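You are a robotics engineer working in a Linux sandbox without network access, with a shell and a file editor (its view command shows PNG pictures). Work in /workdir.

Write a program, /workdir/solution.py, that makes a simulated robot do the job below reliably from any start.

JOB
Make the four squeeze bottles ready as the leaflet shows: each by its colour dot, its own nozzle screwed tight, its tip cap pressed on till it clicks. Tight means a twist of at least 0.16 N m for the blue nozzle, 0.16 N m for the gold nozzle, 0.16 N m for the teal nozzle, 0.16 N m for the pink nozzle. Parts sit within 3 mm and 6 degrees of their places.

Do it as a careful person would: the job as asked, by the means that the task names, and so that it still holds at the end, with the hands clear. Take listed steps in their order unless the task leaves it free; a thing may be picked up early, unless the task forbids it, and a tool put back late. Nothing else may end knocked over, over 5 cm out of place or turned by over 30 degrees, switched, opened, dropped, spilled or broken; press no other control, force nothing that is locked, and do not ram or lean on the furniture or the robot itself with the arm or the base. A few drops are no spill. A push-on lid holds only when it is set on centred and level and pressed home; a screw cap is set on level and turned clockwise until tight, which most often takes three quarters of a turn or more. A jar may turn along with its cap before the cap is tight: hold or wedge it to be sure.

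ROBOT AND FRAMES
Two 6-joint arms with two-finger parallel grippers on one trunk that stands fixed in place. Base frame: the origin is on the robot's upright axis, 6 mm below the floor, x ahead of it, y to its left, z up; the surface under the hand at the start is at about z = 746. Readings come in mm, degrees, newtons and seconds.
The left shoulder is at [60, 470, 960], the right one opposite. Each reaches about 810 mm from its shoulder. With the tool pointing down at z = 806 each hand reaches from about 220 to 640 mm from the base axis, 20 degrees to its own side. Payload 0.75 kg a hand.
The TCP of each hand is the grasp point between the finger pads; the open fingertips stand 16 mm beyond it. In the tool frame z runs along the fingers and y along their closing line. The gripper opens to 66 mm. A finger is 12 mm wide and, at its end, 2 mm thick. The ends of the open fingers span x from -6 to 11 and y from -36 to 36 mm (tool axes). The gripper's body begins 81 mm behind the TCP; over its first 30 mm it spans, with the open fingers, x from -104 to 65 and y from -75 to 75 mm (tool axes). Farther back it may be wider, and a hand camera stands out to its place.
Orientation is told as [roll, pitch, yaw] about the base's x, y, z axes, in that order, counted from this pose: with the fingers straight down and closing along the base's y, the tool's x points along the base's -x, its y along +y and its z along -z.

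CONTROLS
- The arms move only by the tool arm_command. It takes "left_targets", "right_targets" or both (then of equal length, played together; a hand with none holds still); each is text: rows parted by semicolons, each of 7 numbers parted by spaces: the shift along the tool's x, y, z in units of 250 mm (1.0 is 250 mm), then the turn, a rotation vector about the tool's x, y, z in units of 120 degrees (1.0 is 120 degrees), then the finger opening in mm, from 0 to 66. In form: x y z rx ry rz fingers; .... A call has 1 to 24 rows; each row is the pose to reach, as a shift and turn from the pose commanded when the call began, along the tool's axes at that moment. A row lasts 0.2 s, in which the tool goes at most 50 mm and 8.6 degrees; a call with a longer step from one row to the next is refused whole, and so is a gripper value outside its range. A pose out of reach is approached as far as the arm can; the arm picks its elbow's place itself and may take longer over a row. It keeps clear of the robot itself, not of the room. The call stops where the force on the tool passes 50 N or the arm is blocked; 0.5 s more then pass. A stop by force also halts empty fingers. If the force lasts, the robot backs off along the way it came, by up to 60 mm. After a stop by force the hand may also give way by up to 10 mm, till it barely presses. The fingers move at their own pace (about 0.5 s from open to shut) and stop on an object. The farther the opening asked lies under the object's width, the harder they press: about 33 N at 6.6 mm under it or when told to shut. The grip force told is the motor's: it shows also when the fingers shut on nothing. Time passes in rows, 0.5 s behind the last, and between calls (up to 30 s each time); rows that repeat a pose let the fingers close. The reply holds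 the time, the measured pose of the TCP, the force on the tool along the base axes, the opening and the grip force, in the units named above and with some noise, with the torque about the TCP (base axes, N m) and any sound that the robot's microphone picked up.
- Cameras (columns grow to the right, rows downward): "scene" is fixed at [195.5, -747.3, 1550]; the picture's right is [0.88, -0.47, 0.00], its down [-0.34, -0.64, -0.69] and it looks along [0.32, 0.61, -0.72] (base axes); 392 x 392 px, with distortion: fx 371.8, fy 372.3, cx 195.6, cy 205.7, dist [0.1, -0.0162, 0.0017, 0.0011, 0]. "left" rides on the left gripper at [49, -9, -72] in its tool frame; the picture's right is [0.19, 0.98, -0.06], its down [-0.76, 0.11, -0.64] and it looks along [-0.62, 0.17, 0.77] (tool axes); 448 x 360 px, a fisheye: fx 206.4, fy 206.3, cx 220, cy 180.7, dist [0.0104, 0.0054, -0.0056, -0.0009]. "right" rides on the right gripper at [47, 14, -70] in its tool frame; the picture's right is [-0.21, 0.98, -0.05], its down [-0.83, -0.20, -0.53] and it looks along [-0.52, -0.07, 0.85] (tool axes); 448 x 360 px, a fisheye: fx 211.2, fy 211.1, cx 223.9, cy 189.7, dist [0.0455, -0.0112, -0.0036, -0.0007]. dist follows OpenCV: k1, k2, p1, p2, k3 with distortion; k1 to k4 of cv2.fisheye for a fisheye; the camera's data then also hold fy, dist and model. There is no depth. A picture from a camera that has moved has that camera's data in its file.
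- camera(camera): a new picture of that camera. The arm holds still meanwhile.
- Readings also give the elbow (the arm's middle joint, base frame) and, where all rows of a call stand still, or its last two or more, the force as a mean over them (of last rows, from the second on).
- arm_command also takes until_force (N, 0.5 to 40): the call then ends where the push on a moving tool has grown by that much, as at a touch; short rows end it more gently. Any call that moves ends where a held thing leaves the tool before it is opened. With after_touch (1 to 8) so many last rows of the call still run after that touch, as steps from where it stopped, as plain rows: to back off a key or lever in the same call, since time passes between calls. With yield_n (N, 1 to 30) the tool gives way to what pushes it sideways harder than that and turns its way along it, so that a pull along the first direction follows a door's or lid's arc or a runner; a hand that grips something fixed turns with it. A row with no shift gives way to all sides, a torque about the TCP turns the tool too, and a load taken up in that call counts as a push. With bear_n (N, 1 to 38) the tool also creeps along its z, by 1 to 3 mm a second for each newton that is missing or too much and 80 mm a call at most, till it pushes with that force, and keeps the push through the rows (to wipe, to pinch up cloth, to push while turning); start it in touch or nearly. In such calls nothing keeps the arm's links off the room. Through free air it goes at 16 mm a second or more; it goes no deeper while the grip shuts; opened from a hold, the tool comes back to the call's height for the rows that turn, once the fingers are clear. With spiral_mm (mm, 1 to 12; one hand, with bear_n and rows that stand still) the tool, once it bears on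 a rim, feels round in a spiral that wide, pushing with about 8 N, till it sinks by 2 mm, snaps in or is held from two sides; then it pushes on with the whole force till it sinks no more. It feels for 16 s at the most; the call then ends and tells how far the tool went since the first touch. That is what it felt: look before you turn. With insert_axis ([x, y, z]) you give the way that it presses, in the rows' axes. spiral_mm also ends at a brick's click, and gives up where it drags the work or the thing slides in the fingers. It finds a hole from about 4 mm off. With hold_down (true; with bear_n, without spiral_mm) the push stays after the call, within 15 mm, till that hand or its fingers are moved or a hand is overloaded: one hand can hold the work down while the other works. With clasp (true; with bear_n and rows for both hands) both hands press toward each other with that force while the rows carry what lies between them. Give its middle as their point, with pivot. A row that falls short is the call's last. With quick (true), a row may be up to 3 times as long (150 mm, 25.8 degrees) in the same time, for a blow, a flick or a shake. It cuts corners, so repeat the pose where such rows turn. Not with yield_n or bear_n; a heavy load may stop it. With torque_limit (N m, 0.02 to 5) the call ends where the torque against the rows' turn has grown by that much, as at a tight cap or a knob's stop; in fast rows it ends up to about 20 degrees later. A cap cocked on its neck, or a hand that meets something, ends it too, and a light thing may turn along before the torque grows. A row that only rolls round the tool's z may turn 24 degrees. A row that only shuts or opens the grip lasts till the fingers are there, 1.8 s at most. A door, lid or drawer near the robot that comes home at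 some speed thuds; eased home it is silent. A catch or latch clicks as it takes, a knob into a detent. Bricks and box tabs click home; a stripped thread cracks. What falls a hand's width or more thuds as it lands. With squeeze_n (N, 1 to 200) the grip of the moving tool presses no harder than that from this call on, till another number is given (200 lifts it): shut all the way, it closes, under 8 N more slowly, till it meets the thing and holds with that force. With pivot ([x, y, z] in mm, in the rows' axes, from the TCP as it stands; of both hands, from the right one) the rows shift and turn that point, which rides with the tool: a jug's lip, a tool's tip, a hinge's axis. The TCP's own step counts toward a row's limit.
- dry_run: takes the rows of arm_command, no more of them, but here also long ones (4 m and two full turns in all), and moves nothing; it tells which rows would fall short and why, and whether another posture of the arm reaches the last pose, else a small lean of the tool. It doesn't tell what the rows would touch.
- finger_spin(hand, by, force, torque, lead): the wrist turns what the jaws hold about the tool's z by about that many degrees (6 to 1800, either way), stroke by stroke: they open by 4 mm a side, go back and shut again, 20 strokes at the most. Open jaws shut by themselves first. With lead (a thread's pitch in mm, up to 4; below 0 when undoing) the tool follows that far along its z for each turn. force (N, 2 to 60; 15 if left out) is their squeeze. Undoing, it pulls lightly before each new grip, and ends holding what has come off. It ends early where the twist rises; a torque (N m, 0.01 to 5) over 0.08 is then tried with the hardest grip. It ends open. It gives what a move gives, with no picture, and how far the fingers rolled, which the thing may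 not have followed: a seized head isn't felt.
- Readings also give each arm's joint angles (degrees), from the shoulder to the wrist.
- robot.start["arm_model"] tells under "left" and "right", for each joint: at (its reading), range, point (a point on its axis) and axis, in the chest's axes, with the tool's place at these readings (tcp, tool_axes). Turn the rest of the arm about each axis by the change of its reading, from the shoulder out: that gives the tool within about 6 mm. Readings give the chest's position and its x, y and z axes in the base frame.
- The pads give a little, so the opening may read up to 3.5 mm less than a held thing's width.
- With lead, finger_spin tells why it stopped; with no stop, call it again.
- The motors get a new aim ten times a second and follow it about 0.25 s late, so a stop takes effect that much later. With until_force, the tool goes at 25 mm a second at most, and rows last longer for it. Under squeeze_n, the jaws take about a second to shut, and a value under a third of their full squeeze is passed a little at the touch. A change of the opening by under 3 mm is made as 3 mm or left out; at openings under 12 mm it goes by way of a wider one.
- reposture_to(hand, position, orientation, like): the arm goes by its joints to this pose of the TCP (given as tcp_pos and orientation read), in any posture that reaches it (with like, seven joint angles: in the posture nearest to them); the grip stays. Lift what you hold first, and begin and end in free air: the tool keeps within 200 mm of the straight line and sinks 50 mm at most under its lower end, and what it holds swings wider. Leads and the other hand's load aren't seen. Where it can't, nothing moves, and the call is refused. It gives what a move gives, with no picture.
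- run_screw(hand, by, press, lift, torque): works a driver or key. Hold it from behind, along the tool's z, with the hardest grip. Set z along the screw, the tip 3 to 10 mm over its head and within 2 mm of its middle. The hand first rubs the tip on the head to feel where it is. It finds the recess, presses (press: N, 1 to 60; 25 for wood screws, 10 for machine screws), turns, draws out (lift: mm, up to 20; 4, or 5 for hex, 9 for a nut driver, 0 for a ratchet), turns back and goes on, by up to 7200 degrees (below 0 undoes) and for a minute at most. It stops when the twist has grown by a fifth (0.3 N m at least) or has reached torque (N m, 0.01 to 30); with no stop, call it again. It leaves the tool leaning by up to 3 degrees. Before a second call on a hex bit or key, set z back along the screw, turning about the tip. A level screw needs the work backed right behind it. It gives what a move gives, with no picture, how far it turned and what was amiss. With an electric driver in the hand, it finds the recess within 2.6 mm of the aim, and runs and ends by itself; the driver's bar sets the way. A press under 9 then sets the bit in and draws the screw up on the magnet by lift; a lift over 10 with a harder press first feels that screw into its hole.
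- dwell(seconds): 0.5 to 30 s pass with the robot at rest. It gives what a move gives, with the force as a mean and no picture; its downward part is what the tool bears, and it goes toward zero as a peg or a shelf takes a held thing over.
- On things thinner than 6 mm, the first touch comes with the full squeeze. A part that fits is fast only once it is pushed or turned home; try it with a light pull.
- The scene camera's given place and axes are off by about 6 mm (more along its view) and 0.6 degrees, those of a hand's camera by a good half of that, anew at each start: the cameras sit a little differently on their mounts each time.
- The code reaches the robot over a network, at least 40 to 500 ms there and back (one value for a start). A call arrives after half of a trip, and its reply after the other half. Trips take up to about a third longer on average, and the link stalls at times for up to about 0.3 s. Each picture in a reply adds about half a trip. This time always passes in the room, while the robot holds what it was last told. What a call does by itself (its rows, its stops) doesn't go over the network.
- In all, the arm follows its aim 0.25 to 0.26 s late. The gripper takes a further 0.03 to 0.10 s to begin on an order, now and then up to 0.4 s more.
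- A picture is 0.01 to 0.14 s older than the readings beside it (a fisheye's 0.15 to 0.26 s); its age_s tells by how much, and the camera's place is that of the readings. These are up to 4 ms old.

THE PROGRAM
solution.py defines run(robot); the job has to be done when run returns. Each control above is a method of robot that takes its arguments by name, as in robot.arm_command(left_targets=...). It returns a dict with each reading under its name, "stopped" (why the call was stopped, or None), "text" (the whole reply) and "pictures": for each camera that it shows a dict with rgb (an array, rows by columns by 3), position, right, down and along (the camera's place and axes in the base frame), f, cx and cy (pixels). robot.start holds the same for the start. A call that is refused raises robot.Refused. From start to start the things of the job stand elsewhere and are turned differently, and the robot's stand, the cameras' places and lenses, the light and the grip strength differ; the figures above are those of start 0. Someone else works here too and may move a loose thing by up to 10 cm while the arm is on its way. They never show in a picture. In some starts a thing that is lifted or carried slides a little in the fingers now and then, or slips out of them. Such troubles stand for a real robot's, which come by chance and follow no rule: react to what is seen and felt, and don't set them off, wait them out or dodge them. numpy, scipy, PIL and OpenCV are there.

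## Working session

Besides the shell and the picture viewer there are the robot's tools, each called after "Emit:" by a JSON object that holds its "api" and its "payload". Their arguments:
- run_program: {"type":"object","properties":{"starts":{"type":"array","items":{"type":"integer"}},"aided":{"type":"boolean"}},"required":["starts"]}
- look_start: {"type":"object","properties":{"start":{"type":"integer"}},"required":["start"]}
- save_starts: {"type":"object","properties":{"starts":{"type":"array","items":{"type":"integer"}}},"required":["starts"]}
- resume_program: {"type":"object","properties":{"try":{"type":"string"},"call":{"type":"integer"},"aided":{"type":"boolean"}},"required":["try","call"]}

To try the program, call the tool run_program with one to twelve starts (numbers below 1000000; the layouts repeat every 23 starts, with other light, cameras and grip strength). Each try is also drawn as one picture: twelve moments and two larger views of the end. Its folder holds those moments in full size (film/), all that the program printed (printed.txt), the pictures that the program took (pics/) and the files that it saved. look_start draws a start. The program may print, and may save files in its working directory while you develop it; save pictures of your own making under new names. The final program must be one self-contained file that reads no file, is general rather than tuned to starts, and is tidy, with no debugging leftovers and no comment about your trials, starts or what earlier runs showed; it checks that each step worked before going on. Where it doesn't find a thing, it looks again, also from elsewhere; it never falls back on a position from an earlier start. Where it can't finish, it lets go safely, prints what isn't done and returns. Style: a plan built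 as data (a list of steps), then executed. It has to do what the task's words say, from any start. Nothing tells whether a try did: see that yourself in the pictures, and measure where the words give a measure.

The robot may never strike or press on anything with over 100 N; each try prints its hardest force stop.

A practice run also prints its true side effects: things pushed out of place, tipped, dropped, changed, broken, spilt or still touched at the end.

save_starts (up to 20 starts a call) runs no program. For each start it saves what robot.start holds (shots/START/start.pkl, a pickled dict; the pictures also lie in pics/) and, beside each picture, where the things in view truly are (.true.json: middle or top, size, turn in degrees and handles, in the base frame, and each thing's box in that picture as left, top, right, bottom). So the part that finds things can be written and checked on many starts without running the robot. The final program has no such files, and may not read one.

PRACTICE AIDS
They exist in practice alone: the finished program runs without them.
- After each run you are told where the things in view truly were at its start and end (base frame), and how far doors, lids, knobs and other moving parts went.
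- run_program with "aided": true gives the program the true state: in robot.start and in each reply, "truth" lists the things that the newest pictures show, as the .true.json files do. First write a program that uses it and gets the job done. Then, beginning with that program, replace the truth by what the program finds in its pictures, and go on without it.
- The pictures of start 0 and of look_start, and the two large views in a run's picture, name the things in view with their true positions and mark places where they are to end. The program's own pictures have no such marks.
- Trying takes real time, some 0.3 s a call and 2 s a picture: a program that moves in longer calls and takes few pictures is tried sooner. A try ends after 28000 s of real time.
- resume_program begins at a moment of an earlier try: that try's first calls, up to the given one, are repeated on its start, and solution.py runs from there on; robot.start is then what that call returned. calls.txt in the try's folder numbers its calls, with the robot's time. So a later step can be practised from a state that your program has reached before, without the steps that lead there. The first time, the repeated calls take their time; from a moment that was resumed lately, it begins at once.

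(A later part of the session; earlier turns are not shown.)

```bash
cd /workdir && cat src/p7_scene.py src/p8_looking.py
```

```text
# ------------------------------------------------------------------------------------------------
# What is known about the table and the things on it
# ------------------------------------------------------------------------------------------------

BOARD = 9.0
MAP_CORNER, MAP_CELL, MAP_SIZE = np.array([150, -750]), 3, (250, 500)
ROBOT_BLOCKS = [Block(frame([-20, 0, 770]), np.array([202, 592, 66])),
                Block(frame([60, 470, 900]), np.array([80, 80, 90]), 80),
                Block(frame([60, -470, 900]), np.array([80, 80, 90]), 80)]


def stereo_points(view, other):
    """The corners seen in two views from nearby places, in space."""
    greys = [cv2.cvtColor(each.raw, cv2.COLOR_RGB2GRAY) for each in (view, other)]
    greys = [cv2.addWeighted(grey, 1.5, cv2.GaussianBlur(grey, (0, 0), 8), -1.5, 128) for grey in greys]
    corners = cv2.goodFeaturesToTrack(greys[0], 600, 0.02, 4, mask=cv2.erode(view.free, np.ones((13, 13))))
    if corners is None:
        return np.zeros((0, 3))
    rays = view.rays(corners[:, 0])
    guess = other.project(place(view.pose) + 450 * rays).astype(np.float32).reshape(-1, 1, 2)
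    moved, tracked, _ = cv2.calcOpticalFlowPyrLK(*greys, corners, guess, winSize=(11, 11), maxLevel=2,
                                                 flags=cv2.OPTFLOW_USE_INITIAL_FLOW)
    second, base = other.rays(moved[:, 0]), place(other.pose) - place(view.pose)
    normal = np.cross(rays, second)
    depth = np.sum(np.cross(base, second) * normal, 1) / (norm(normal) ** 2 + 1e-12)
    return (place(view.pose) + depth[:, None] * rays)[(tracked[:, 0] > 0) & (np.abs(unit(normal) @ base) < 4) & (depth > 100)]


def find_leaflet(points, table):
    """A block for the printed sheet that leans back on its stand, from points in space; None if there is none."""
    points = points[(np.abs(points - [800, 0, table + 160]) < [350, 650, 150]).all(1)]
    best = (25, None)
    for rotation in about("z", np.arange(-60, 60.0))[:, None] @ about("y", np.arange(10, 45, 2)):
        for depths, each in zip(rotation[..., 0] @ points.T, rotation):
            counts, _ = np.histogram(depths, np.arange(-700, 1400, 5))
            counts = counts[1:] + counts[:-1]
            if counts.max() > best[0]:
                best = (counts.max(), each, 5 * counts.argmax() - 695)
    if best[1] is None:
        return None
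    _, rotation, depth = best
    local = points @ rotation
    local = local[np.abs(local[:, 0] - depth) < 8]
    local = local[(norm(local[:, None] - local) < 40).sum(1) > 3]
    depth = np.median(local[:, 0])
    low = np.array([depth, local[:, 1].min() - 30, (table - depth * rotation[2, 0]) / rotation[2, 2]])
    high = np.array([depth + 120, local[:, 1].max() + 30, local[:, 2].max() + 30])
    return Block(frame(rotation @ (low + high) / 2, rotation), (high - low) / 2)


class Scene:
    def __init__(self, arms):
        self.arms = arms
        self.holder = Calibration([arm.kinematics for arm in arms])
        self.parts, self.leaflet = {}, None
        self.dots = COLOURS                        # in their order along the holder
        self.relief = np.full(MAP_SIZE, 115.0)     # until the parts are found, a bottle may stand anywhere
        self.flat = np.zeros(MAP_SIZE)

    @property
    def table(self):
        return self.holder.table

    @staticmethod
    def cells(points):
        index = np.clip(np.round((points[..., :2] - MAP_CORNER) / MAP_CELL), 0, np.subtract(MAP_SIZE, 1)).astype(int)
        return index[..., 0], index[..., 1]

    def ground(self, points):
        return self.table + self.relief[self.cells(points)]

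    def holder_block(self):
        shape = self.holder.shape
        return Block(shifted(self.holder.pose, -shape.height / 2 * UP), shape.half + [2, 2, shape.height / 2])

    def stack(self, colour):
        """The seated parts of a colour, from the bottle up."""
        return [self.parts[kind, colour] for kind in KINDS if self.parts[kind, colour].seated]

    def seat(self, part):
        """The part's pose when it has just been set in its place."""
        level = KINDS.index(type(part))
        if level:
            base = self.parts[KINDS[level - 1], part.colour].pose
        else:
            base = self.holder.pose @ frame(self.holder.shape.pockets[self.dots.index(part.colour)])
        return frame(place(base) + part.SEAT * part.scale * UP, axes(self.holder.pose))

    def blocks(self, without=()):
        held = [arm.load for arm in self.arms]
        blocks = [piece.block(part.pose) for part in self.parts.values() for piece in part.shape.pieces
                  if part.pose is not None and part not in without and part not in held]
        if self.holder.pose is not None and self.holder not in without:
            blocks.append(self.holder_block())
        return blocks + ROBOT_BLOCKS + ([self.leaflet] if self.leaflet else [])

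    def clearance(self, arm, q, opening, without=(), floor_error=0.0, laden=False):
        """How far the hand stays from everything, up to 40 mm, for each row of joints."""
        centres, radii = arm.balls(q, opening)
        if laden and arm.load:
            balls = arm.load.balls()
            centres = np.concatenate([centres, carry(arm.kinematics.true_pose(q) @ arm.grip, balls[:, :3])], 1)
            radii = np.r_[radii, balls[:, 3]]
        above = centres[..., 2] - radii - self.ground(centres) - floor_error
        room = np.minimum((above + 8 * ((above > 0) & (radii == 0))).min(1), 40)     # fingers may graze the table
        hands = [Block(other.pose @ frame([-22, 0, -110]), np.array([92, 78, 130])) for other in self.arms if other is not arm]
        middle = centres.mean(1)
        spread = (norm(centres - middle[:, None]) + radii).max(1)
        for block in self.blocks(without) + hands:
            near = block.distance(middle) - spread < room
            low = (centres[near, :, 2] - radii < block.cloud()[:, 2].max() + 40).any(0)
            room[near] = np.minimum(room[near], (block.distance(centres[near][:, low]) - radii[low]).min(1, initial=40))
        return room

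    def map_ground(self, views):
        """Tells the wooden boards from the grey table, and notes how far each spot is from a step."""
        spots = grid(*[corner + MAP_CELL * np.arange(size) for corner, size in zip(MAP_CORNER, MAP_SIZE)], [self.table + BOARD])
        spots = spots.reshape(*MAP_SIZE, 3)
        votes, weights = np.zeros(MAP_SIZE), np.zeros(MAP_SIZE)
        for view in views:
            weight = view.sees(spots, view.without(block.cloud(5) for block in self.blocks())) * (300 / norm(spots - place(view.pose))) ** 4
            votes += weight * np.sign(sample(view.tints["gold"], view.project(spots)) - 0.1)
            weights += weight
        wood = cv2.morphologyEx((votes > 0).astype(np.uint8), cv2.MORPH_OPEN, np.ones((7, 7)))
        wood = cv2.morphologyEx(wood, cv2.MORPH_CLOSE, np.ones((11, 11)))
        boards = np.zeros(MAP_SIZE, np.uint8)
        for contour in cv2.findContours(wood, cv2.RETR_EXTERNAL, cv2.CHAIN_APPROX_SIMPLE)[0]:
            if cv2.contourArea(contour) * MAP_CELL ** 2 > 100 ** 2:
                fill(boards, cv2.boxPoints(cv2.minAreaRect(contour)))
        self.relief = BOARD * boards
        even = (cv2.morphologyEx(boards, cv2.MORPH_GRADIENT, np.ones((3, 3))) == 0) & (cv2.dilate(weights, np.ones((15, 15))) > 0.1)
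        self.flat = MAP_CELL * cv2.distanceTransform(even.astype(np.uint8), cv2.DIST_L2, 5)

    def read_dots(self, views):
        dots = carry(self.holder.pose, self.holder.shape.dots)
        votes = {colour: sum(view.sees(dots) * sample(view.tints[colour], view.project(dots)) for view in views) for colour in COLOURS}
        self.dots = max(itertools.permutations(COLOURS), key=lambda order: sum(votes[colour][k] for k, colour in enumerate(order)))

    def solid(self, parts):
        """Parts that are on their seats as one shape, in the frame of the last, among what stands around them."""
        back = inverse(parts[-1].pose)
        own, around = [], [Piece(carry(back, self.holder_block().cloud()), "wood")]
        for colour in COLOURS:
            stack = self.stack(colour)
            for part in stack:
                shown = part.shape.pieces if part is stack[-1] else part.shape.pieces[:-1]
                (own if part in parts else around).extend(Piece(carry(back @ part.pose, piece.corners), piece.colour) for piece in shown)
        return Solid(own, around)

    def track_holder(self, views, play, guess=None):
        """Fits the holder near where it was, or near a guess, and takes along what stands in it; gives the fit."""
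        holder = self.holder
        clouds = [carry(part.pose, 1.08 * part.shape.corners) for part in self.parts.values() if part.pose is not None]
        fit = fit_shape(holder.shape, holder.pose if guess is None else guess, views, [play, play, 0.5, 0.1, 0.1, 0.4 * play],
                        (6, 4, 3, 2, 1.5), [view.without(clouds) for view in views])
        if fit.sure:
            pose = frame([*place(fit.pose)[:2], holder.pose[2, 3]], about("z", heading(fit.pose[:3, 0])))
            for part in self.parts.values():
                if part.seated:
                    part.pose = pose @ inverse(holder.pose) @ part.pose
            holder.pose = pose
        return fit

    def track_stack(self, colour, views, spread):
        """Fits the seated parts of a colour, which have some play in their pocket; gives the fit."""
        stack = self.stack(colour)
        held = [carry(arm.load.pose, 1.1 * arm.load.shape.corners) for arm in self.arms if arm.load]
        fit = fit_shape(self.solid(stack), stack[-1].pose, views, spread, (6, 4, 2, 1.5), [view.without(held) for view in views])
        if fit.quality > 0.4:
            shift = place(fit.pose) - place(stack[-1].pose)
            for part in stack:
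                part.pose = shifted(part.pose, shift)
        return fit

    def holder_leads(self, views):
        """Poses of the holder that pairs of patches suggest which lie as far apart as the dots of their colours."""
        dots = self.holder.shape.dots
        for view in views:
            spots = [[view.on_level(middle, self.holder.pose[2, 3]) for _, middle in patches(view, colour)] for colour in self.dots]
            for i, j in itertools.combinations(range(4), 2):
                for a, b in itertools.product(spots[i], spots[j]):
                    guess = frame(a, about("z", heading(b - a))) @ frame(-dots[i])
                    change = gap(guess, self.holder.pose)
                    if abs(norm(b - a) - norm(dots[j] - dots[i])) < 4 and norm(change[:3]) < 150 and abs(change[5]) < 60:
                        yield guess

    def open_to(self, view, spot, without):
        """The pixels in which nothing known stands in front of the spot."""
        eye = place(view.pose)
        clouds = [carry(part.pose, piece.corners) for part in self.parts.values() for piece in part.shape.pieces
                  if part not in without and part.pose is not None and norm(place(part.pose) - eye) < norm(spot - eye)]
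        if self.holder_block().distance(np.linspace(eye, spot, 20)).argmin() < 19:
            clouds.append(self.holder_block().cloud(5))
        return view.without(clouds)

    def strayed(self, views):
        """The loose parts that the views show to have left their places."""
        for part in self.parts.values():
            if part.pose is not None and not part.seated:
                spot = place(part.pose)
                near = [view for view in views if norm(place(view.pose) - spot) < 200 + 8 * part.radius]
                if near and fit_shape(part.shape, part.pose, near, [3, 3, 2, 4, 4, 10], (6, 4, 2, 1.5),
                                      [self.open_to(view, spot, [part]) for view in near]).refuted:
                    yield part

    def search(self, part, views, allowed=lambda spot: True):
        """Notes where the views show a loose part, or that they do not; tells whether they do."""
        same = [carry(other.pose, 1.1 * other.shape.corners) for other in self.parts.values()
                if other.colour == part.colour and other is not part and other.pose is not None]
        fixed = [self.holder_block().cloud(5)] + ([self.leaflet.cloud(7)[:49]] if self.leaflet else [])
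        fits = []
        for likely in leads(part, views, [view.without(same + fixed) for view in views], self.table + BOARD / 2,
                            lambda spot: 170 < spot[0] < 880 and abs(spot[1]) < 750 and allowed(spot))[:8]:
            spot = place(likely[0])
            nearest = sorted((view for view in views if view.sees(spot[None])[0]), key=lambda view: norm(place(view.pose) - spot))
            masks = {view: self.open_to(view, spot, [part]) for view in nearest[:8]}
            used = [view for view in masks if view.sees(spot[None], masks[view])[0]][:4]
            if len(used) > 1:
                fits.append(max((fit_shape(part.shape, pose, used, [8, 8, 5, 12, 12, 20], (8, 5, 3, 2, 1.5), [masks[view] for view in used])
                                 for pose in distinct(likely, 5)), key=lambda fit: fit.hits))
        fits = [fit for fit in fits if fit.quality > 0.42 and -5 < part.floor(fit.pose) - self.table < BOARD + 6]
        part.pose = part.at_rest(max(fits, key=lambda fit: fit.quality).pose) if fits else None
        return bool(fits)


# ------------------------------------------------------------------------------------------------
# Getting about and looking
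# ------------------------------------------------------------------------------------------------

class Scout:
    """Takes the hands safely to where they are wanted, and keeps the scene up to date through their cameras."""

    def __init__(self, robot):
        self.arms = [Arm(robot, side) for side in HANDS]
        self.scene = Scene(self.arms)

    def route(self, arm, goal):
        """Joint waypoints to the goal, raised at either end as far as it takes to stay clear."""
        start, best = arm.joints, (-np.inf, None)
        raised = np.array([[0, -lift, 0, 0, 0, 0] for lift in (0, 6, 12, 20, 32, 48)])
        ways = [[start + raised[a], goal + raised[b], goal] for a, b in sorted(itertools.product(range(len(raised)), repeat=2), key=sum)]
        ways += [[start + lift, np.r_[(start[0] + goal[0]) / 2, arm.home[1:]], goal + lift, goal] for lift in raised]
        for way in ways:
            path = np.vstack([np.linspace(a, b, int(joint_travel(a, b) / 1.5) + 2) for a, b in zip([start] + way, way)])
            room = self.scene.clearance(arm, path, arm.opening, laden=True)
            needed = np.minimum(np.minimum(room[0] + joint_travel(path, start), room[-1] + joint_travel(path, goal)) - 2, 25)
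            margin = min((room - needed).min(), joint_room(path).min() - min(joint_room(path[[0, -1]]).min(), 0) + 3)
            if margin >= 0:
                return way
            best = max(best, (min(room.min(), margin + 25), way), key=lambda option: option[0])
        if best[0] < 0:
            raise Setback(f"there is no clear way for the {arm.side} arm")
        return best[1]

    def go(self, arm, goal):
        """Takes one arm to the joints, after parking the other."""
        for other in self.arms:
            if other is not arm and joint_travel(other.joints, other.home) > 5:
                other.swing(self.route(other, other.home))
        arm.swing(self.route(arm, goal))

    def viewpoints(self, arm, points, distance, without):
        """Joints from which the camera has all the points in sight, with the camera's offset from them for each."""
        spot, sample_view = points.mean(0), View(arm.picture, arm.kinematics, arm.joints, arm.opening)
        azimuth, tilt, roll, away = grid(range(0, 360, 30), (8, 22, 36, 50, 62), range(0, 360, 45), distance * np.array([1, 1.35, 1.9])).T
        poses = arm.facing(spot, away, tool_axes(azimuth, tilt, roll))
        q = arm.kinematics.joints_for(poses)
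        good = (joint_room(q) > 4) & sample_view.sees(carry(sample_view.tool @ inverse(poses), points)).all(1)
        q, offsets = q[good], place(poses[good] @ arm.kinematics.true_mount()) - spot
        sight = spot + np.linspace(0.1, 1, 14)[:, None, None] * offsets
        good = np.min([block.distance(sight) for block in self.scene.blocks(without)], (0, 1)) > 6
        good &= self.scene.clearance(arm, q, arm.opening, laden=True) > 20
        return q[good], offsets[good]

    def overview(self, arm):
        """Pictures from high up of all of the table that the arm gets over."""
        views = []
        for x, y in [(300, 560), (480, 560), (660, 560), (660, 380), (480, 380), (280, 380), (280, 190), (480, 190),
                     (660, 190), (620, 0), (520, -130), (450, 0), (290, 0)]:
            spot = np.array([x, y * arm.outward, self.scene.table])
            rotations = tool_axes(heading(spot - arm.kinematics.shoulder), np.arange(-6, 66, 3))
            q = arm.kinematics.joints_for(np.concatenate([arm.facing(spot, away, rotations) for away in (290, 360, 430)]))
            q = q[joint_room(q) > 8]
            q = q[self.scene.clearance(arm, q, arm.opening) > 30]
            if len(q):
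                self.go(arm, q[0])
                views.append(arm.look())
        return views

    def look_ahead(self, arm):
        """Pairs of pictures of the far side of the table."""
        views = []
        for y in (300, 240, 180, 120):
            self.go(arm, arm.kinematics.joints_for(frame([450, y * arm.outward, 1000], tool_axes(-35 * arm.outward, 56))))
            views.append(arm.look())
        return views

    def sight_holder(self, views):
        holder = self.scene.holder
        for view in views:
            view.locate()
            fit = search_holder(view, holder.shape, holder.table + holder.shape.height)
            if fit:
                holder.add(view, fit)

    def calibrate(self, arm, count=8):
        """Looks at the holder in postures that differ as much as can be."""
        holder, views = self.scene.holder, []
        q, offsets = self.viewpoints(arm, carry(holder.pose, holder.shape.half * grid(np.linspace(-1, 1, 7), [-1, 1], [0])), 220, [holder])
        novelty = np.full(len(q), 200.0)
        chosen = []
        while len(chosen) < min(count, len(q)):
            chosen.append(q[np.argmax(novelty / norm(offsets))])
            novelty = np.minimum(novelty, norm((q - chosen[-1]) * [2, 1, 1, 1, 1, 0.5]))
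        while chosen:
            self.go(arm, chosen.pop(joint_travel(np.array(chosen), arm.joints).argmin()))
            views.append(arm.look())
            self.sight_holder(views[-1:])
        return views

    def place_leaflet(self, series):
        points = []
        for views in series:
            for view in views:
                view.locate()
            points += [stereo_points(*pair) for pair in zip(views, views[1:])]
        self.scene.leaflet = find_leaflet(np.vstack(points), self.scene.table)

    def survey(self):
        """Calibrates both arms and finds the holder, the leaflet, the boards and the parts."""
        scene, ahead, views = self.scene, [], []
        for arm in self.arms:
            ahead.append(self.look_ahead(arm))
            self.place_leaflet(ahead)
            views += self.overview(arm)
        self.sight_holder(views)
        if scene.holder.pose is None:
            raise Setback("the holder is not to be seen")
        for arm in self.arms[::-1]:
            views += self.calibrate(arm)
        self.place_leaflet(ahead)
        for view in views:
            view.locate()
        scene.read_dots(views)
        scene.parts = {(kind, colour): kind(colour, scene.holder.shape.scale) for kind in KINDS for colour in COLOURS}
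        for part in 2 * list(scene.parts.values()):
            scene.search(part, views)
        scene.map_ground(views)

    def close_views(self, arm, points, distance, without, count=3, slant=0):
        """Pictures of the points from well apart directions, if possible that far off the vertical."""
        q, offsets = self.viewpoints(arm, points, distance, without)
        merit = 3 * np.minimum(np.degrees(np.arccos(unit(offsets)[:, 2])) - slant, 0) - 45 * norm(offsets) / distance
        views, apart = [], np.full(len(q), 55.0)
        while len(views) < min(count, len(q)):
            chosen = np.argmax(merit + apart - joint_travel(q, arm.joints) / 5)
            self.go(arm, q[chosen])
            views.append(arm.look())
            apart = np.minimum(apart, np.degrees(norm(unit(offsets) - unit(offsets[chosen]))))
        return views

    def free_arms(self, spot):
        """The arms that hold nothing, the nearest to the spot first."""
        return sorted((arm for arm in self.arms if not arm.load), key=lambda arm: norm(arm.kinematics.shoulder - spot))

    def look_around(self, spot, without):
        """Ever more views: from round the spot, then of the whole table."""
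        arms = self.free_arms(spot)
        views = self.close_views(arms[0], spot + grid([-45, 45], [-45, 45], [0]), 260, without, 4)
        yield views
        for arm in arms:
            views = views + self.overview(arm)
            yield views

    def find_holder(self):
        scene = self.scene
        for views in self.look_around(place(scene.holder.pose), [scene.holder, *(part for part in scene.parts.values() if part.seated)]):
            if views and any(scene.track_holder(views, 8, guess).sure for guess in itertools.chain([None], scene.holder_leads(views))):
                return
        raise Setback("the holder is not to be seen")

    def find(self, part, spot):
        """Looks for a loose part whose place is not known."""
        part.pose = None
        if not any(self.scene.search(part, views) for views in self.look_around(spot, [self.scene.holder, *self.scene.stack(part.colour)])):
            raise Setback(f"the {part} is not to be seen")

    def inspect(self, part):
        """Has a close look at the part and its neighbours, and follows those that have been moved."""
        for _ in range(3):
            spot = place(part.pose)
            views = self.close_views(self.free_arms(spot)[0], carry(part.pose, part.shape.corners[::5]), 90 + 1.1 * (part.top - part.foot), [part])
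            if not self.scene.search(part, views, lambda other: norm(other - spot) < 180):
                self.find(part, spot)
            elif norm(place(part.pose) - spot) < 20:
                break
        for other in self.scene.strayed(views):
            self.find(other, place(other.pose))

    def review(self, arm, part):
        """Looks whether the part is on its seat, and measures it and what is under it."""
        scene = self.scene
        part.pose, part.seated = scene.seat(part) if part.pose is None else part.pose, True
        points = place(part.pose) + grid([-20, 20], [-20, 20], [scene.holder.pose[2, 3] + 30 - part.pose[2, 3], part.top])
        views = self.close_views(arm, points, 150, [scene.holder, *scene.stack(part.colour)], 2, 30)
        if not views:
            raise Setback(f"there is no way to see the {part}'s place")
        scene.track_holder(views, 1.5)
        scene.track_stack(part.colour, views, [1.5, 1.5, 0.5, 0.1, 0.1, 1])
        fit = fit_shape(scene.solid([part]), part.pose, views, [0.5, 0.5, 2, 0.1, 0.1, 1], (6, 4, 2, 1.5))
        part.pose = fit.pose
        if fit.quality < 0.3 or norm(gap(fit.pose, scene.seat(part))[:2]) > 4:
            part.pose, part.seated = None, False
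        return part.seated
```

```bash
cd /workdir && cat src/p9_planning.py src/pb_plan.py
```

```text
# ------------------------------------------------------------------------------------------------
# Choosing hands, grasps and the places where a part is put down on its way
# ------------------------------------------------------------------------------------------------

HOVER = 45.0
REGRASP_COST = 8.0


def way_out(tool):
    """Upward, as nearly as the fingers can slide along what is between them."""
    closing = tool[..., :3, 1]
    return unit(UP - closing * closing[..., 2:])


def cheapest(costs):
    return np.unravel_index(np.argmin(costs), np.shape(costs))


def rate_grasps(scene, arm, part, pose, grasps, lenience=0.0):
    """For each grasp and each turn about the part's axis: the cost of holding it there, and the tool's pose."""
    tools = part.alike(pose) @ inverse(np.array([grasp.grip for grasp in grasps]))[:, None]
    costs = np.full(tools.shape[:2], np.inf)
    openings = np.array([grasp.opening for grasp in grasps])
    height = part.floor(pose) - scene.table
    floor_error = 0 if scene.holder_block().distance(place(pose) - height * UP) < part.top / 2 else wrap(height, BOARD)
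    for opening in set(openings):
        rows, columns = np.nonzero((openings == opening)[:, None] & (lean(tools) > 98 - lenience))
        tool = tools[rows, columns]
        q, above = arm.kinematics.joints_for(np.stack([tool, shifted(tool, HOVER * way_out(tool))]))
        slack = np.minimum(joint_room(q), joint_room(above)) + lenience
        good = (slack > 1) & (np.abs(q - above).max(-1) < 40)
        if good.any():
            room = scene.clearance(arm, q[good], opening, [part], floor_error) + lenience
            costs[rows[good], columns[good]] = np.where(room > 1.5, 30 / np.clip(room, 1, 8) + 40 / (np.minimum(slack[good], 30) + 4), np.inf)
    return costs + [[grasp.cost] for grasp in grasps], tools


def resting_poses(scene, part):
    """Poses on free, even spots: between the arms, and in easy reach of each."""
    spots = grid(range(240, 620, 12), range(-480, 481, 12), [0])
    spots[:, 2] = scene.ground(spots)
    room = np.min([block.distance(spots + 10 * UP) for block in scene.blocks([part])], 0)
    merit = np.minimum(room, 90) + 10 * np.minimum(scene.flat[scene.cells(spots)], part.radius + 18)
    attitudes = np.vstack([[0, 0], grid(range(0, 360, 60), [90])]) if part.round else grid([0, 30, 45, 60], [0])
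    rotations = about("z", attitudes[:, 0]) @ about("y", attitudes[:, 1])
    return [pose for wanted in ([320, 0], [400, 230], [400, -230])
            for pose in part.resting(spots[np.argmax(merit - 0.3 * norm(spots[:, :2] - wanted))], rotations)]


class Itinerary:
    """The cheapest way for a part to its seat: in one grasp, or put down and taken anew at stops on the way."""

    def __init__(self, scene, part):
        self.scene, self.part = scene, part
        self.stops = [scene.seat(part)]
        self.ahead = np.zeros(1)       # the cost from each stop on
        self.in_hand = self.rate(self.stops[0]) + [grasp.fitting_cost for grasp in part.grasps]
        if (self.rate(part.pose) + self.in_hand).min() > 36:
            self.add_stops(resting_poses(scene, part))

    def rate(self, pose):
        return np.array([rate_grasps(self.scene, arm, self.part, pose, self.part.grasps)[0].min(1) for arm in self.scene.arms])

    def add_stops(self, poses):
        costs = np.array([self.rate(pose) for pose in poses])
        for _ in range(4):
            ahead = REGRASP_COST + lean(np.array(poses)) / 30 + (costs + self.in_hand).min((1, 2))
            self.in_hand = np.minimum(self.in_hand, (costs + ahead[:, None, None]).min(0))
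        self.stops, self.ahead = self.stops + poses, np.r_[self.ahead, ahead]

    def how_to_take(self):
        """The arm, the grasp and the tool's pose for taking the part from where it is."""
        costs, tools = zip(*(rate_grasps(self.scene, arm, self.part, self.part.pose, self.part.grasps) for arm in self.scene.arms))
        costs = costs + self.in_hand[..., None]
        if costs.min() == np.inf:
            raise Setback(f"there is no way to get the {self.part} to its place")
        hand, grasp, spin = cheapest(costs)
        return self.scene.arms[hand], self.part.grasps[grasp], tools[hand][grasp, spin]

    def where_to(self, arm, width):
        """For the grip that the arm has really got: whether it can go on to the seat, and the tool's pose at the next stop."""
        for lenience in (0, 4):
            costs, tools = zip(*(rate_grasps(self.scene, arm, self.part, stop, [Grasp(arm.grip, width)], 2 + lenience) for stop in self.stops))
            costs = np.array(costs)[:, 0] + self.ahead[:, None]
            if costs.min() < np.inf:
                stop, spin = cheapest(costs)
                return stop == 0, tools[stop][0, spin]
            if len(self.stops) == 1:
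                self.add_stops(resting_poses(self.scene, self.part))
            self.ahead = np.minimum(self.ahead, 500)
        raise Setback(f"there is no place to put the {self.part}")


def plan_stroke(scene, nozzle, pose):
    """The arm, the grasp, the tool's first pose and the angle for turning a nozzle clockwise, stroke by stroke."""
    grasps, options = nozzle.turning_grasps, []
    for arm in scene.arms:
        costs, tools = rate_grasps(scene, arm, nozzle, pose, grasps)
        q = arm.kinematics.joints_for(tools)
        pace = np.nan_to_num(np.abs(q - np.roll(q, 1, 1)).max(-1), nan=999)
        steps = np.where(pace < 35, np.maximum(costs, np.roll(costs, 1, 1)) + pace / 10, np.inf) + (180 - lean(tools)) / 15
        worst = steps
        for count in range(2, 15):
            worst = np.maximum(worst, np.roll(steps, count - 1, 1))
            options.append((worst.min() + 70 / count, arm, grasps[cheapest(worst)[0]], tools[cheapest(worst)], 10 * count))
    cost, *stroke = min(options, key=lambda option: option[0])
    if cost == np.inf:
        raise Setback(f"there is no room to turn the {nozzle}")
    return stroke


# ------------------------------------------------------------------------------------------------
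# The plan
# ------------------------------------------------------------------------------------------------

ROUNDS, ATTEMPTS = 3, 3


@dataclass
class Step:
    wording: str
    part: Part
    actions: tuple       # methods of the worker, each of which checks its own result
    after: "Step"        # the step that this one builds on, if any
    done: bool = False


def make_plan(scene):
    """The leaflet's three stages, each a list of steps that begins with the pocket hardest to reach."""
    def reach(colour):
        return min(norm(place(scene.seat(scene.parts[Bottle, colour])) - arm.kinematics.shoulder) for arm in scene.arms)

    colours = sorted(COLOURS, key=reach, reverse=True)
    stages = [[None] * len(colours)]
    for kind, wording, actions in ((Bottle, "stand the {} by its dot", (Worker.mount,)),
                                   (Nozzle, "screw the {} on tight", (Worker.mount, Worker.tighten)),
                                   (Cap, "press the {} on till it clicks", (Worker.mount, Worker.click))):
        parts = [scene.parts[kind, colour] for colour in colours]
        stages.append([Step(wording.format(part), part, actions, after) for part, after in zip(parts, stages[-1])])
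    return stages[1:]


def attempt(robot, action, *arguments):
    """Tells whether the action went through."""
    try:
        action(*arguments)
    except (Setback, robot.Refused) as trouble:
        print(f"Setback: {trouble}")
        return False
    return True


def carry_out(robot, worker, stage):
    """Tries each step a few times, and comes back to it after the others, which may have been in its way."""
    for step in ROUNDS * stage:
        for _ in range(ATTEMPTS):
            if not step.done and (step.after is None or step.after.done):
                step.done = all(attempt(robot, action, worker, step.part) for action in step.actions)
                if not step.done:
                    any(attempt(robot, worker.recover) for _ in range(ATTEMPTS))


def run(robot):
    worker = Worker(robot)
    if any(attempt(robot, worker.survey) for _ in range(ATTEMPTS)):
        plan = make_plan(worker.scene)
        for stage in plan:
            carry_out(robot, worker, stage)
        left = [step.wording for stage in plan for step in stage if not step.done]
    else:
        left = ["the whole job"]
    attempt(robot, worker.park)
    print("Not done: " + "; ".join(left) if left else "All four bottles are ready.")
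```

```bash
cd /workdir && cat src/pa_work.py
```

```text
# ------------------------------------------------------------------------------------------------
# The handiwork
# ------------------------------------------------------------------------------------------------

SNUG_TWIST, TIGHT_TWIST = 0.08, 0.22      # N m; the job asks for 0.16

# Where a part is tried, in turn, round the place where its seat is seen.
PROBES = np.vstack([np.zeros(3), 2.0 * about("z", [0, 180, 60, 240, 120, 300])[..., 0], 3.8 * about("z", np.arange(0, 1800, 150))[..., 0]])


class Worker(Scout):
    def reach_over(self, arm, part, grasp, tool):
        """Brings the open hand over the part; gives the tool's pose for the grasp as a last look corrects it."""
        arm.set_fingers(grasp.opening)
        self.go(arm, arm.kinematics.joints_for(shifted(tool, HOVER * way_out(tool))))
        view, spot = arm.look(), place(part.pose)
        if part.seated:
            fit = self.scene.track_stack(part.colour, [view], view.across(spot, 2, 0.05))
        else:
            fit = fit_shape(part.shape, part.pose, [view], view.across(spot, 3, 0.3), (8, 5, 3, 2, 1.5), [self.scene.open_to(view, spot, [part])])
        shift = place(fit.pose) - spot
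        if fit.quality < 0.3 or norm(shift) > 5:
            grasp.cost += 2
            raise Setback(f"the {part} has moved")
        part.pose = frame(spot + shift, axes(part.pose))
        return shifted(tool, shift)

    def close_on(self, arm, part, grasp, tool, squeeze):
        """Brings the open fingers round the part and shuts them."""
        if norm(place(arm.pose) - place(tool)) > 15:
            arm.slide(shifted(tool, 6 * way_out(tool)))
        arm.settle(tool)
        arm.set_fingers(0, squeeze)
        if not -4.5 < arm.opening - grasp.width < 2.5:
            grasp.cost += 5
            raise Setback(f"the fingers did not get a proper hold of the {part}")

    def let_go(self, arm):
        """Opens the fingers and draws them off upward."""
        if arm.load:
            arm.load.pose = arm.load.at_rest(arm.pose @ arm.grip)
        if arm.asked_opening == 0:
            arm.set_fingers(min(arm.opening + 15, WIDE_OPEN))
        arm.load = None
        self.rise(arm, way_out(arm.pose))

    def rise(self, arm, way=UP):
        for distance in (HOVER, HOVER / 2):
            target = shifted(arm.pose, distance * way)
            if joint_room(arm.kinematics.joints_for(target)) > -6:
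                return arm.slide(target)
        arm.swing([arm.joints - [0, 5, 0, 0, 0, 0]])

    def check_grip(self, arm):
        """Measures how the part sits in the fingers, where it may have slid; gives the view."""
        part = arm.load
        if arm.opening < 4:
            part.pose = arm.load = None
            raise Setback(f"the {part} has slipped out of the fingers")
        view = arm.look()
        expected = view.tool @ arm.grip
        fit = fit_shape(part.shape, expected, [view], view.across(place(view.tool), 1.0, 0.4), (5, 3, 2, 1.5))
        sliding = np.kron(np.eye(2), axes(view.tool)) * [3, 0.5, 3, 0.5, 8, 0.5]
        slid = max((fit_shape(part.shape, nudged(expected, sliding @ [x, 0, z, 0, 0, 0]), [view], sliding, (12, 8, 5, 3, 2, 1.5),
                              expected=expected) for x, z in ((0, 0), (2, 1), (-2, 1), (0, 3))), key=lambda each: each.quality)
        if slid.quality > fit.quality + 0.2:
            fit = slid
        part.pose, arm.grip = fit.pose, inverse(view.tool) @ fit.pose
        return view

    def pick_up(self, arm, part, grasp, tool):
        self.close_on(arm, part, grasp, self.reach_over(arm, part, grasp, tool), part.SQUEEZE)
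        change = gap(part.nearest_alike(inverse(arm.pose) @ part.pose, grasp.grip), grasp.grip)
        arm.load, arm.grip = part, nudged(grasp.grip, change * [1, 0, 1, 0, 1, 0])     # the pads square up the rest
        self.rise(arm)
        self.check_grip(arm)

    def put_down(self, arm, tool):
        pose = tool @ arm.grip
        self.go(arm, arm.kinematics.joints_for(shifted(tool, 30 * UP)))
        self.check_grip(arm)
        arm.lower(shifted(pose @ inverse(arm.grip), -1.5 * UP), 1.5)
        arm.ease_off()
        self.let_go(arm)

    def sight_seat(self, arm):
        """With the part held over its seat: the tool's pose that puts it there, from one picture of both."""
        part, scene = arm.load, self.scene
        view = self.check_grip(arm)
        fits = [scene.track_holder([view], 1)]
        if scene.stack(part.colour):
            fits.append(scene.track_stack(part.colour, [view], view.across(place(scene.stack(part.colour)[-1].pose), 1, 0.05)))
        if max(fits, key=lambda fit: fit.quality).refuted:
            raise Setback("the holder has moved")
        return part.nearest_alike(scene.seat(part), view.tool @ arm.grip) @ inverse(arm.grip)

    def set_in_place(self, arm, tool):
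        """Lowers the part on its seat, feeling for the way in."""
        part = arm.load
        entry = part.ENTRY * part.scale
        self.go(arm, arm.kinematics.joints_for(shifted(tool, (entry + 17) * UP)))
        for count, probe in enumerate(PROBES):
            if count % 3 == 0 or count == 1:
                arm.slide(shifted(tool, (entry + 14) * UP))
                tool = self.sight_seat(arm)
            arm.sounds = ""
            if arm.lower(shifted(tool, probe), entry) < entry - max(3.5, entry / 4):
                break
        else:
            raise Setback(f"the {part} does not go in")
        self.push_home(arm, part, tool)
        self.let_go(arm)
        if not self.review(arm, part):
            raise Setback(f"the {part} has not stayed in its place")

    def push_home(self, arm, part, tool):
        if isinstance(part, Cap):
            part.fast = arm.press(range(6, 39, 4), lambda: "snap" in arm.sounds or "click" in arm.sounds)
        else:
            arm.press((3, 6, 9), lambda: arm.height_over(tool) < 1.5)

    def mount(self, part):
        """Gets the part to its seat."""
        for _ in range(5):
            seat = place(self.scene.seat(part))
            if part.pose is None and not self.review(self.free_arms(seat)[0], part):
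                self.find(part, seat)
            if part.seated:
                return
            part.fast = False
            self.inspect(part)
            itinerary = Itinerary(self.scene, part)
            arm, grasp, tool = itinerary.how_to_take()
            self.pick_up(arm, part, grasp, tool)
            arrives, tool = itinerary.where_to(arm, grasp.width)
            (self.set_in_place if arrives else self.put_down)(arm, tool)
        if not part.seated:
            raise Setback(f"the {part} has not got to its place")

    def tighten(self, nozzle):
        """Runs the nozzle down until it is snug, then tightens it in a short stroke of its own."""
        if nozzle.fast:
            return
        scene = self.scene
        arm, grasp, tool, span = plan_stroke(scene, nozzle, shifted(scene.seat(nozzle), -nozzle.THREAD * UP))
        tool = self.reach_over(arm, nozzle, grasp, tool)

        def arc(angles, heights):
            return tool @ grasp.grip @ frame(np.multiply.outer(heights, UP), about("z", np.negative(angles))) @ inverse(grasp.grip)

        turned, snug, height = 0, False, span / 360 * nozzle.LEAD
        while not nozzle.fast and turned < 1000:
            self.close_on(arm, nozzle, grasp, arc(0, height), 25 if snug else 16)
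            angles = np.linspace(0, min(span, 30), 16)[1:] if snug else np.linspace(0, span, int(span / 6.5) + 2)[1:]
            sinking = angles / 360 * nozzle.LEAD + np.minimum(angles / 10, 1)
            arm.trace(arc(angles, height - sinking), free=False, torque_limit=TIGHT_TWIST if snug else SNUG_TWIST)
            nozzle.fast, snug = snug and bool(arm.reply["stopped"]), bool(arm.reply["stopped"])
            angle = max(-gap(arm.pose, tool)[5], 1)
            turned += max(angle, 10)
            height = min(height + snug, 3)     # a fingertip that rubs on the bottle stops a stroke, too
            arm.set_fingers(grasp.opening)
            if not nozzle.fast:
                arm.trace(arc(np.linspace(angle, 0, int(angle / 7.5) + 2)[1:], height))
        nozzle.pose = shifted(nozzle.pose, max(-turned / 360 * nozzle.LEAD, (tool @ grasp.grip - nozzle.pose)[2, 3]) * UP)
        self.let_go(arm)
        if not self.review(arm, nozzle) or nozzle.pose[2, 3] > scene.seat(nozzle)[2, 3] - 0.7 * nozzle.THREAD:
            nozzle.fast = False
        if not nozzle.fast:
            raise Setback(f"the {nozzle} has not come tight")

    def click(self, cap):
        """Takes hold of a cap that is on its tip but has not clicked, and presses it again."""
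        if not cap.fast:
            arm, grasp, tool = Itinerary(self.scene, cap).how_to_take()
            self.close_on(arm, cap, grasp, self.reach_over(arm, cap, grasp, tool), cap.SQUEEZE)
            arm.sounds = ""
            self.push_home(arm, cap, tool)
            self.let_go(arm)
            if not (self.review(arm, cap) and cap.fast):
                raise Setback(f"the {cap} has not clicked")

    def recover(self):
        """After a setback: lifts the hands away, makes sure of the holder's place and puts down what is held."""
        for arm in self.arms:
            if arm.load:
                self.rise(arm)
                self.check_grip(arm)
            elif arm.asked_opening == 0 or self.scene.clearance(arm, arm.joints[None], arm.opening)[0] < 15:
                self.let_go(arm)
        self.find_holder()
        for arm in self.arms:
            if arm.load:
                itinerary = Itinerary(self.scene, arm.load)
                itinerary.ahead[0] = np.inf
                self.put_down(arm, itinerary.where_to(arm, arm.opening)[1])

    def park(self):
        for arm in self.arms:
            arm.swing(self.route(arm, arm.home))
```

```bash
cd /workdir && cat exp/dev.py exp/hook.py exp/ed.py exp/tr.sh exp/tt.py
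```

```text
import pickle as _pk, time as _time, traceback as _tb, sys as _sys
np.set_printoptions(precision=2,suppress=True,linewidth=200)
class Logged:
    def __init__(s,r): s._r=r; s.start=r.start; s.Refused=r.Refused; s.state=dict(r.start); s.log=[('start',r.start)]; s.n=0; s.truth={t['name']:t for t in r.start.get('truth',[])}; s.moves=[]
    def __getattr__(s,k):
        if k.startswith('__'): raise AttributeError(k)
        f=getattr(s._r,k)
        def g(**kw):
            r=f(**kw); s.n+=1; s.state.update(r); s.truth.update({t['name']:t for t in r.get('truth',[])})
            if k=='camera': s.log.append((_sys._getframe(2).f_code.co_name,dict(s.state,n=s.n)))
            else: s.moves.append((s.n,k,kw,dict({a:b for a,b in r.items() if a not in('truth','pictures')},tr={t['name']:(*t['centre'],t['tilt'],t['yaw']) for t in r.get('truth',[])})))
            return r
        return g
    def save(s): _pk.dump(s.log,open('log.pkl','wb')); _pk.dump(s.moves,open('moves.pkl','wb'))
def tname(p): return str(p).replace('bottle','squeeze bottle')
def gauge(robot,sc): return place(sc.holder.pose)-robot.truth['squeeze bottle holder']['centre']-[0,0,20*sc.holder.shape.scale]
def terr(robot,sc,p,pose=None):
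    pose=p.pose if pose is None else pose
    if pose is None: return 'NONE'
    t=robot.truth.get(tname(p))
    if t is None: return '?'
    return '%s l%.0f/%d'%(np.round(carry(pose,[[0,0,(p.foot+p.top)/2]])[0]-gauge(robot,sc)-t['centre']).astype(int),lean(pose),t['tilt'])
def dump_state(S):
    sc=S.scene; K=[a.kinematics for a in S.arms]
    return _pk.loads(_pk.dumps(dict(arms=[dict({k:v for k,v in vars(a).items() if k not in('robot','kinematics','load','reply')},errors=a.kinematics.errors,mount=a.kinematics.camera_mount,load=a.load and str(a.load)) for a in S.arms],
      holder=(sc.holder.pose,sc.holder.shape.scale,[(K.index(x[0]),)+x[1:] for x in sc.holder.sightings]),leaflet=sc.leaflet and (sc.leaflet.pose,sc.leaflet.half),relief=sc.relief.astype(np.uint8),flat=np.minimum(sc.flat,255).astype(np.uint8),
      parts={str(p):{k:v for k,v in vars(p).items() if k not in('shape','grasps','body','turning_grasps')} for p in sc.parts.values()},extra={k:v for k,v in vars(sc).items() if k in('dots',)})))
def load_state(S,d):
    sc=S.scene; K=[a.kinematics for a in S.arms]; sc.holder.pose=d['holder'][0]; sc.holder.shape=HolderShape(d['holder'][1]); sc.holder.sightings=[(K[x[0]],)+x[1:] for x in d['holder'][2]]
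    sc.leaflet=d['leaflet'] and Block(*d['leaflet']); sc.relief=d['relief']*1.; sc.flat=d['flat']*1.; sc.dots=('blue','gold','teal','pink'); vars(sc).update(d['extra'])
    sc.parts={(k,c):k(c,d['holder'][1]) for k in (Bottle,Nozzle,Cap) for c in COLOURS}; N={str(p):p for p in sc.parts.values()}
    for n,p in N.items(): vars(p).update(d['parts'][n])
    for a,x in zip(S.arms,d['arms']):
        x=dict(x); a.kinematics.errors=x.pop('errors'); a.kinematics.camera_mount=x.pop('mount'); a.load=N.get(x.pop('load')); vars(a).update(x)
def resumed(robot,cls,run,n):
    first=_pk.load(open(f'/workdir/runs/{run}/log.pkl','rb'))[0][1]; now=dict(first); now.update({k:v for k,v in robot.start.items() if k!='pictures'}); robot.start=now; robot.state=dict(now); robot.log=[('start',now)]; robot.n=n
    S=cls(robot); d=_pk.load(open(f'/workdir/runs/{run}/state{n}.pkl','rb')); load_state(S,d); robot.truth=dict(d['truth'],**robot.truth); _pk.dump(d,open(f'state{n}.pkl','wb')); return S
def checkpoint(robot,S,folder='.'): _pk.dump(dict(dump_state(S),truth=robot.truth),open(f'{folder}/state{robot.n}.pkl','wb'))
_R=[None,None]; _T0=_time.time()
def _say(*a): print('[%d %ds]'%(_R[0].n,_time.time()-_T0),*a,flush=True)
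def _short(x):
    if isinstance(x,Arm): return x.side[0].upper()
    if isinstance(x,Part): return str(x)
    if isinstance(x,Grasp): return 'pitch%d/w%d'%(round(wrap(np.degrees(np.arctan2(x.grip[0,2],x.grip[2,2]))-180)),x.width)
    if isinstance(x,np.ndarray) and x.shape==(4,4): return '%s t%d'%(place(x).round().astype(int),180-lean(x))
    if isinstance(x,(bool,np.bool_,float,int)): return '%.3g'%x
    if isinstance(x,tuple): return '('+' '.join(map(_short,x))+')'
    return ''
def _trace(cls,name,before=True,after=None):
    f=getattr(cls,name)
    def g(s,*a,**k):
        if before: _say(name,*map(_short,a))
        r=f(s,*a,**k)
        if after: _say('  ',name,'->',_short(r),after(s,*a))
        return r
    setattr(cls,name,g)
_fit=fit_shape
def fit_shape(shape,pose,views,*a,**k):
    f=_fit(shape,pose,views,*a,**k); who=_sys._getframe(1).f_code.co_name
    if who in('check_grip','reach_over','track_stack','review','track_holder'): _say('     fit',who,'q%.2f/%d'%(f.quality,f.tried),gap(f.pose,pose).round(1)); _R[0].fits.append((_R[0].n,who,[(_px(shape,pose,v),_px(shape,f.pose,v),v.n) for v in views]))
    return f
def _px(shape,pose,v): return v.project(carry(pose,shape.outline(carry(inverse(pose),[place(v.pose)])[0])[0])).astype(np.float32)
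_look=Arm.look
def _look2(s): v=_look(s); v.n=_R[0].n; _R[0].log[-1]=(_sys._getframe(1).f_code.co_name,_R[0].log[-1][1]); return v
Arm.look=_look2
def _te(s,p): return terr(_R[0],s.scene,p) if 'squeeze bottle holder' in _R[0].truth else (p.pose is not None and _short(p.pose))
for _n in('mount','tighten','pick_up','put_down','set_in_place','find','find_holder','recover'): _trace(Worker,_n)
_trace(Worker,'inspect',False,lambda s,p:_te(s,p)); _trace(Worker,'review',False,lambda s,a,p:(_te(s,p),p.fast,p.seated and gap(p.pose,s.scene.seat(p))[:3].round(1)))
_trace(Worker,'check_grip',False,lambda s,a:_te(s,a.load))
_trace(Worker,'close_on',False,lambda s,a,p,g,t,q:'w%.1f %s'%(a.opening-g.width,gap(a.pose,t).round(1)))
_trace(Worker,'survey',False,lambda s:(s.scene.dots,[_te(s,p) for p in s.scene.parts.values()]))
_trace(Arm,'lower',False,lambda s,t,c:gap(s.pose,t).round(1)); _trace(Arm,'press',False,lambda s,*a:s.sounds)
_play=Arm.play
def _play2(s,steps,**k):
    p=s.pose; _play(s,steps,**k)
    if 'torque_limit' in k: _say('     turn',k['torque_limit'],gap(s.pose,p).round(),'Mz',s.reading('ft_torque')[2],(s.reply['stopped'] or '')[:18])
    if s.reply.get('heard'): _say('     HEARD',s.reply['heard'],s.reading('contact_force'))
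Arm.play=_play2
_attempt=attempt
def attempt(robot,action,*a):
    if _R[1].scene.parts: checkpoint(robot,_R[1])
    ok=_attempt(robot,action,*a); robot.fails+=not ok
    if robot.fails>=MAXFAIL or _time.time()-_T0>MAXTIME: raise SystemError('enough')
    return ok
_run,_Worker=run,Worker
def run(robot):
    robot=Logged(robot); robot.fits=[]; robot.fails=0; _R[0]=robot; _init=Worker.__init__
    if FROM: W=resumed(robot,Worker,*FROM); Worker.survey=lambda s:None
    else: W=Worker(robot)
    _R[1]=W; Worker.__init__=lambda s,r:vars(s).update(vars(W))
    import io,contextlib; out=io.StringIO()
    try:
        with contextlib.redirect_stdout(out): _run(robot)
    except SystemError: pass
    except Exception as e: out.write(''.join('['+l+'\n' for l in _tb.format_exc().split('\n'))+'CRASH %r\n'%e)
    finally:
        open('trace.txt','w').write(out.getvalue()); robot.save(); _pk.dump(robot.fits,open('fits.pkl','wb'))
        print('\n'.join(l[:110] for l in out.getvalue().split('\n') if l and l[0]!='[')[-700:]); _say('cpu %d'%_time.process_time())
def sub(f,a,b,c=1):
    import glob
    f=glob.glob('/workdir/src/'+f+'*')[0] if '/' not in f else f
    s=open(f).read(); assert a in s,(f,a); open(f,'w').write(s.replace(a,b,c))
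def cut(f,a,b,new):
    import glob
    f=glob.glob('/workdir/src/'+f+'*')[0] if '/' not in f else f
    s=open(f).read(); i=s.index(a); j=s.index(b,i+1) if b else len(s); open(f,'w').write(s[:i]+new+s[j:])
#!/bin/bash
# tr.sh run [first] [last]: compact trace
awk -v a=${2:-0} -v b=${3:-99999} '{ if ($0 ~ /^\[/) n=substr($1,2)+0; if (n>=a && n<=b) print }' /workdir/runs/$1/trace.txt | sed -E 's/^\[([0-9]+) [0-9]+s\]/\1/; s/ +/ /g; s/\[ /[/g; s/\. / /g; s/\.\]/]/g; s/ \]/]/g; s/-0([] ])/0\1/g; s/array//; s/ 0 0 0\]/]/' 
import pickle,sys
# tt.py run a b word: changes of the truth between pictures
L=pickle.load(open(f'/workdir/runs/{sys.argv[1]}/log.pkl','rb')); last={}
for t,r in L:
    o=[]
    for x in r['truth']:
        s=([int(v) for v in x['centre']],int(x['tilt']))
        if any(w in x['name'] for w in sys.argv[4].split(',')) and last.get(x['name'])!=s and int(sys.argv[2])<=r.get('n',0)<=int(sys.argv[3]): o.append('%s %s t%d y%d'%(x['name'].replace('squeeze ',''),*s,x['yaw'])); last[x['name']]=s
    if o: print(r.get('n'),'; '.join(o))
```

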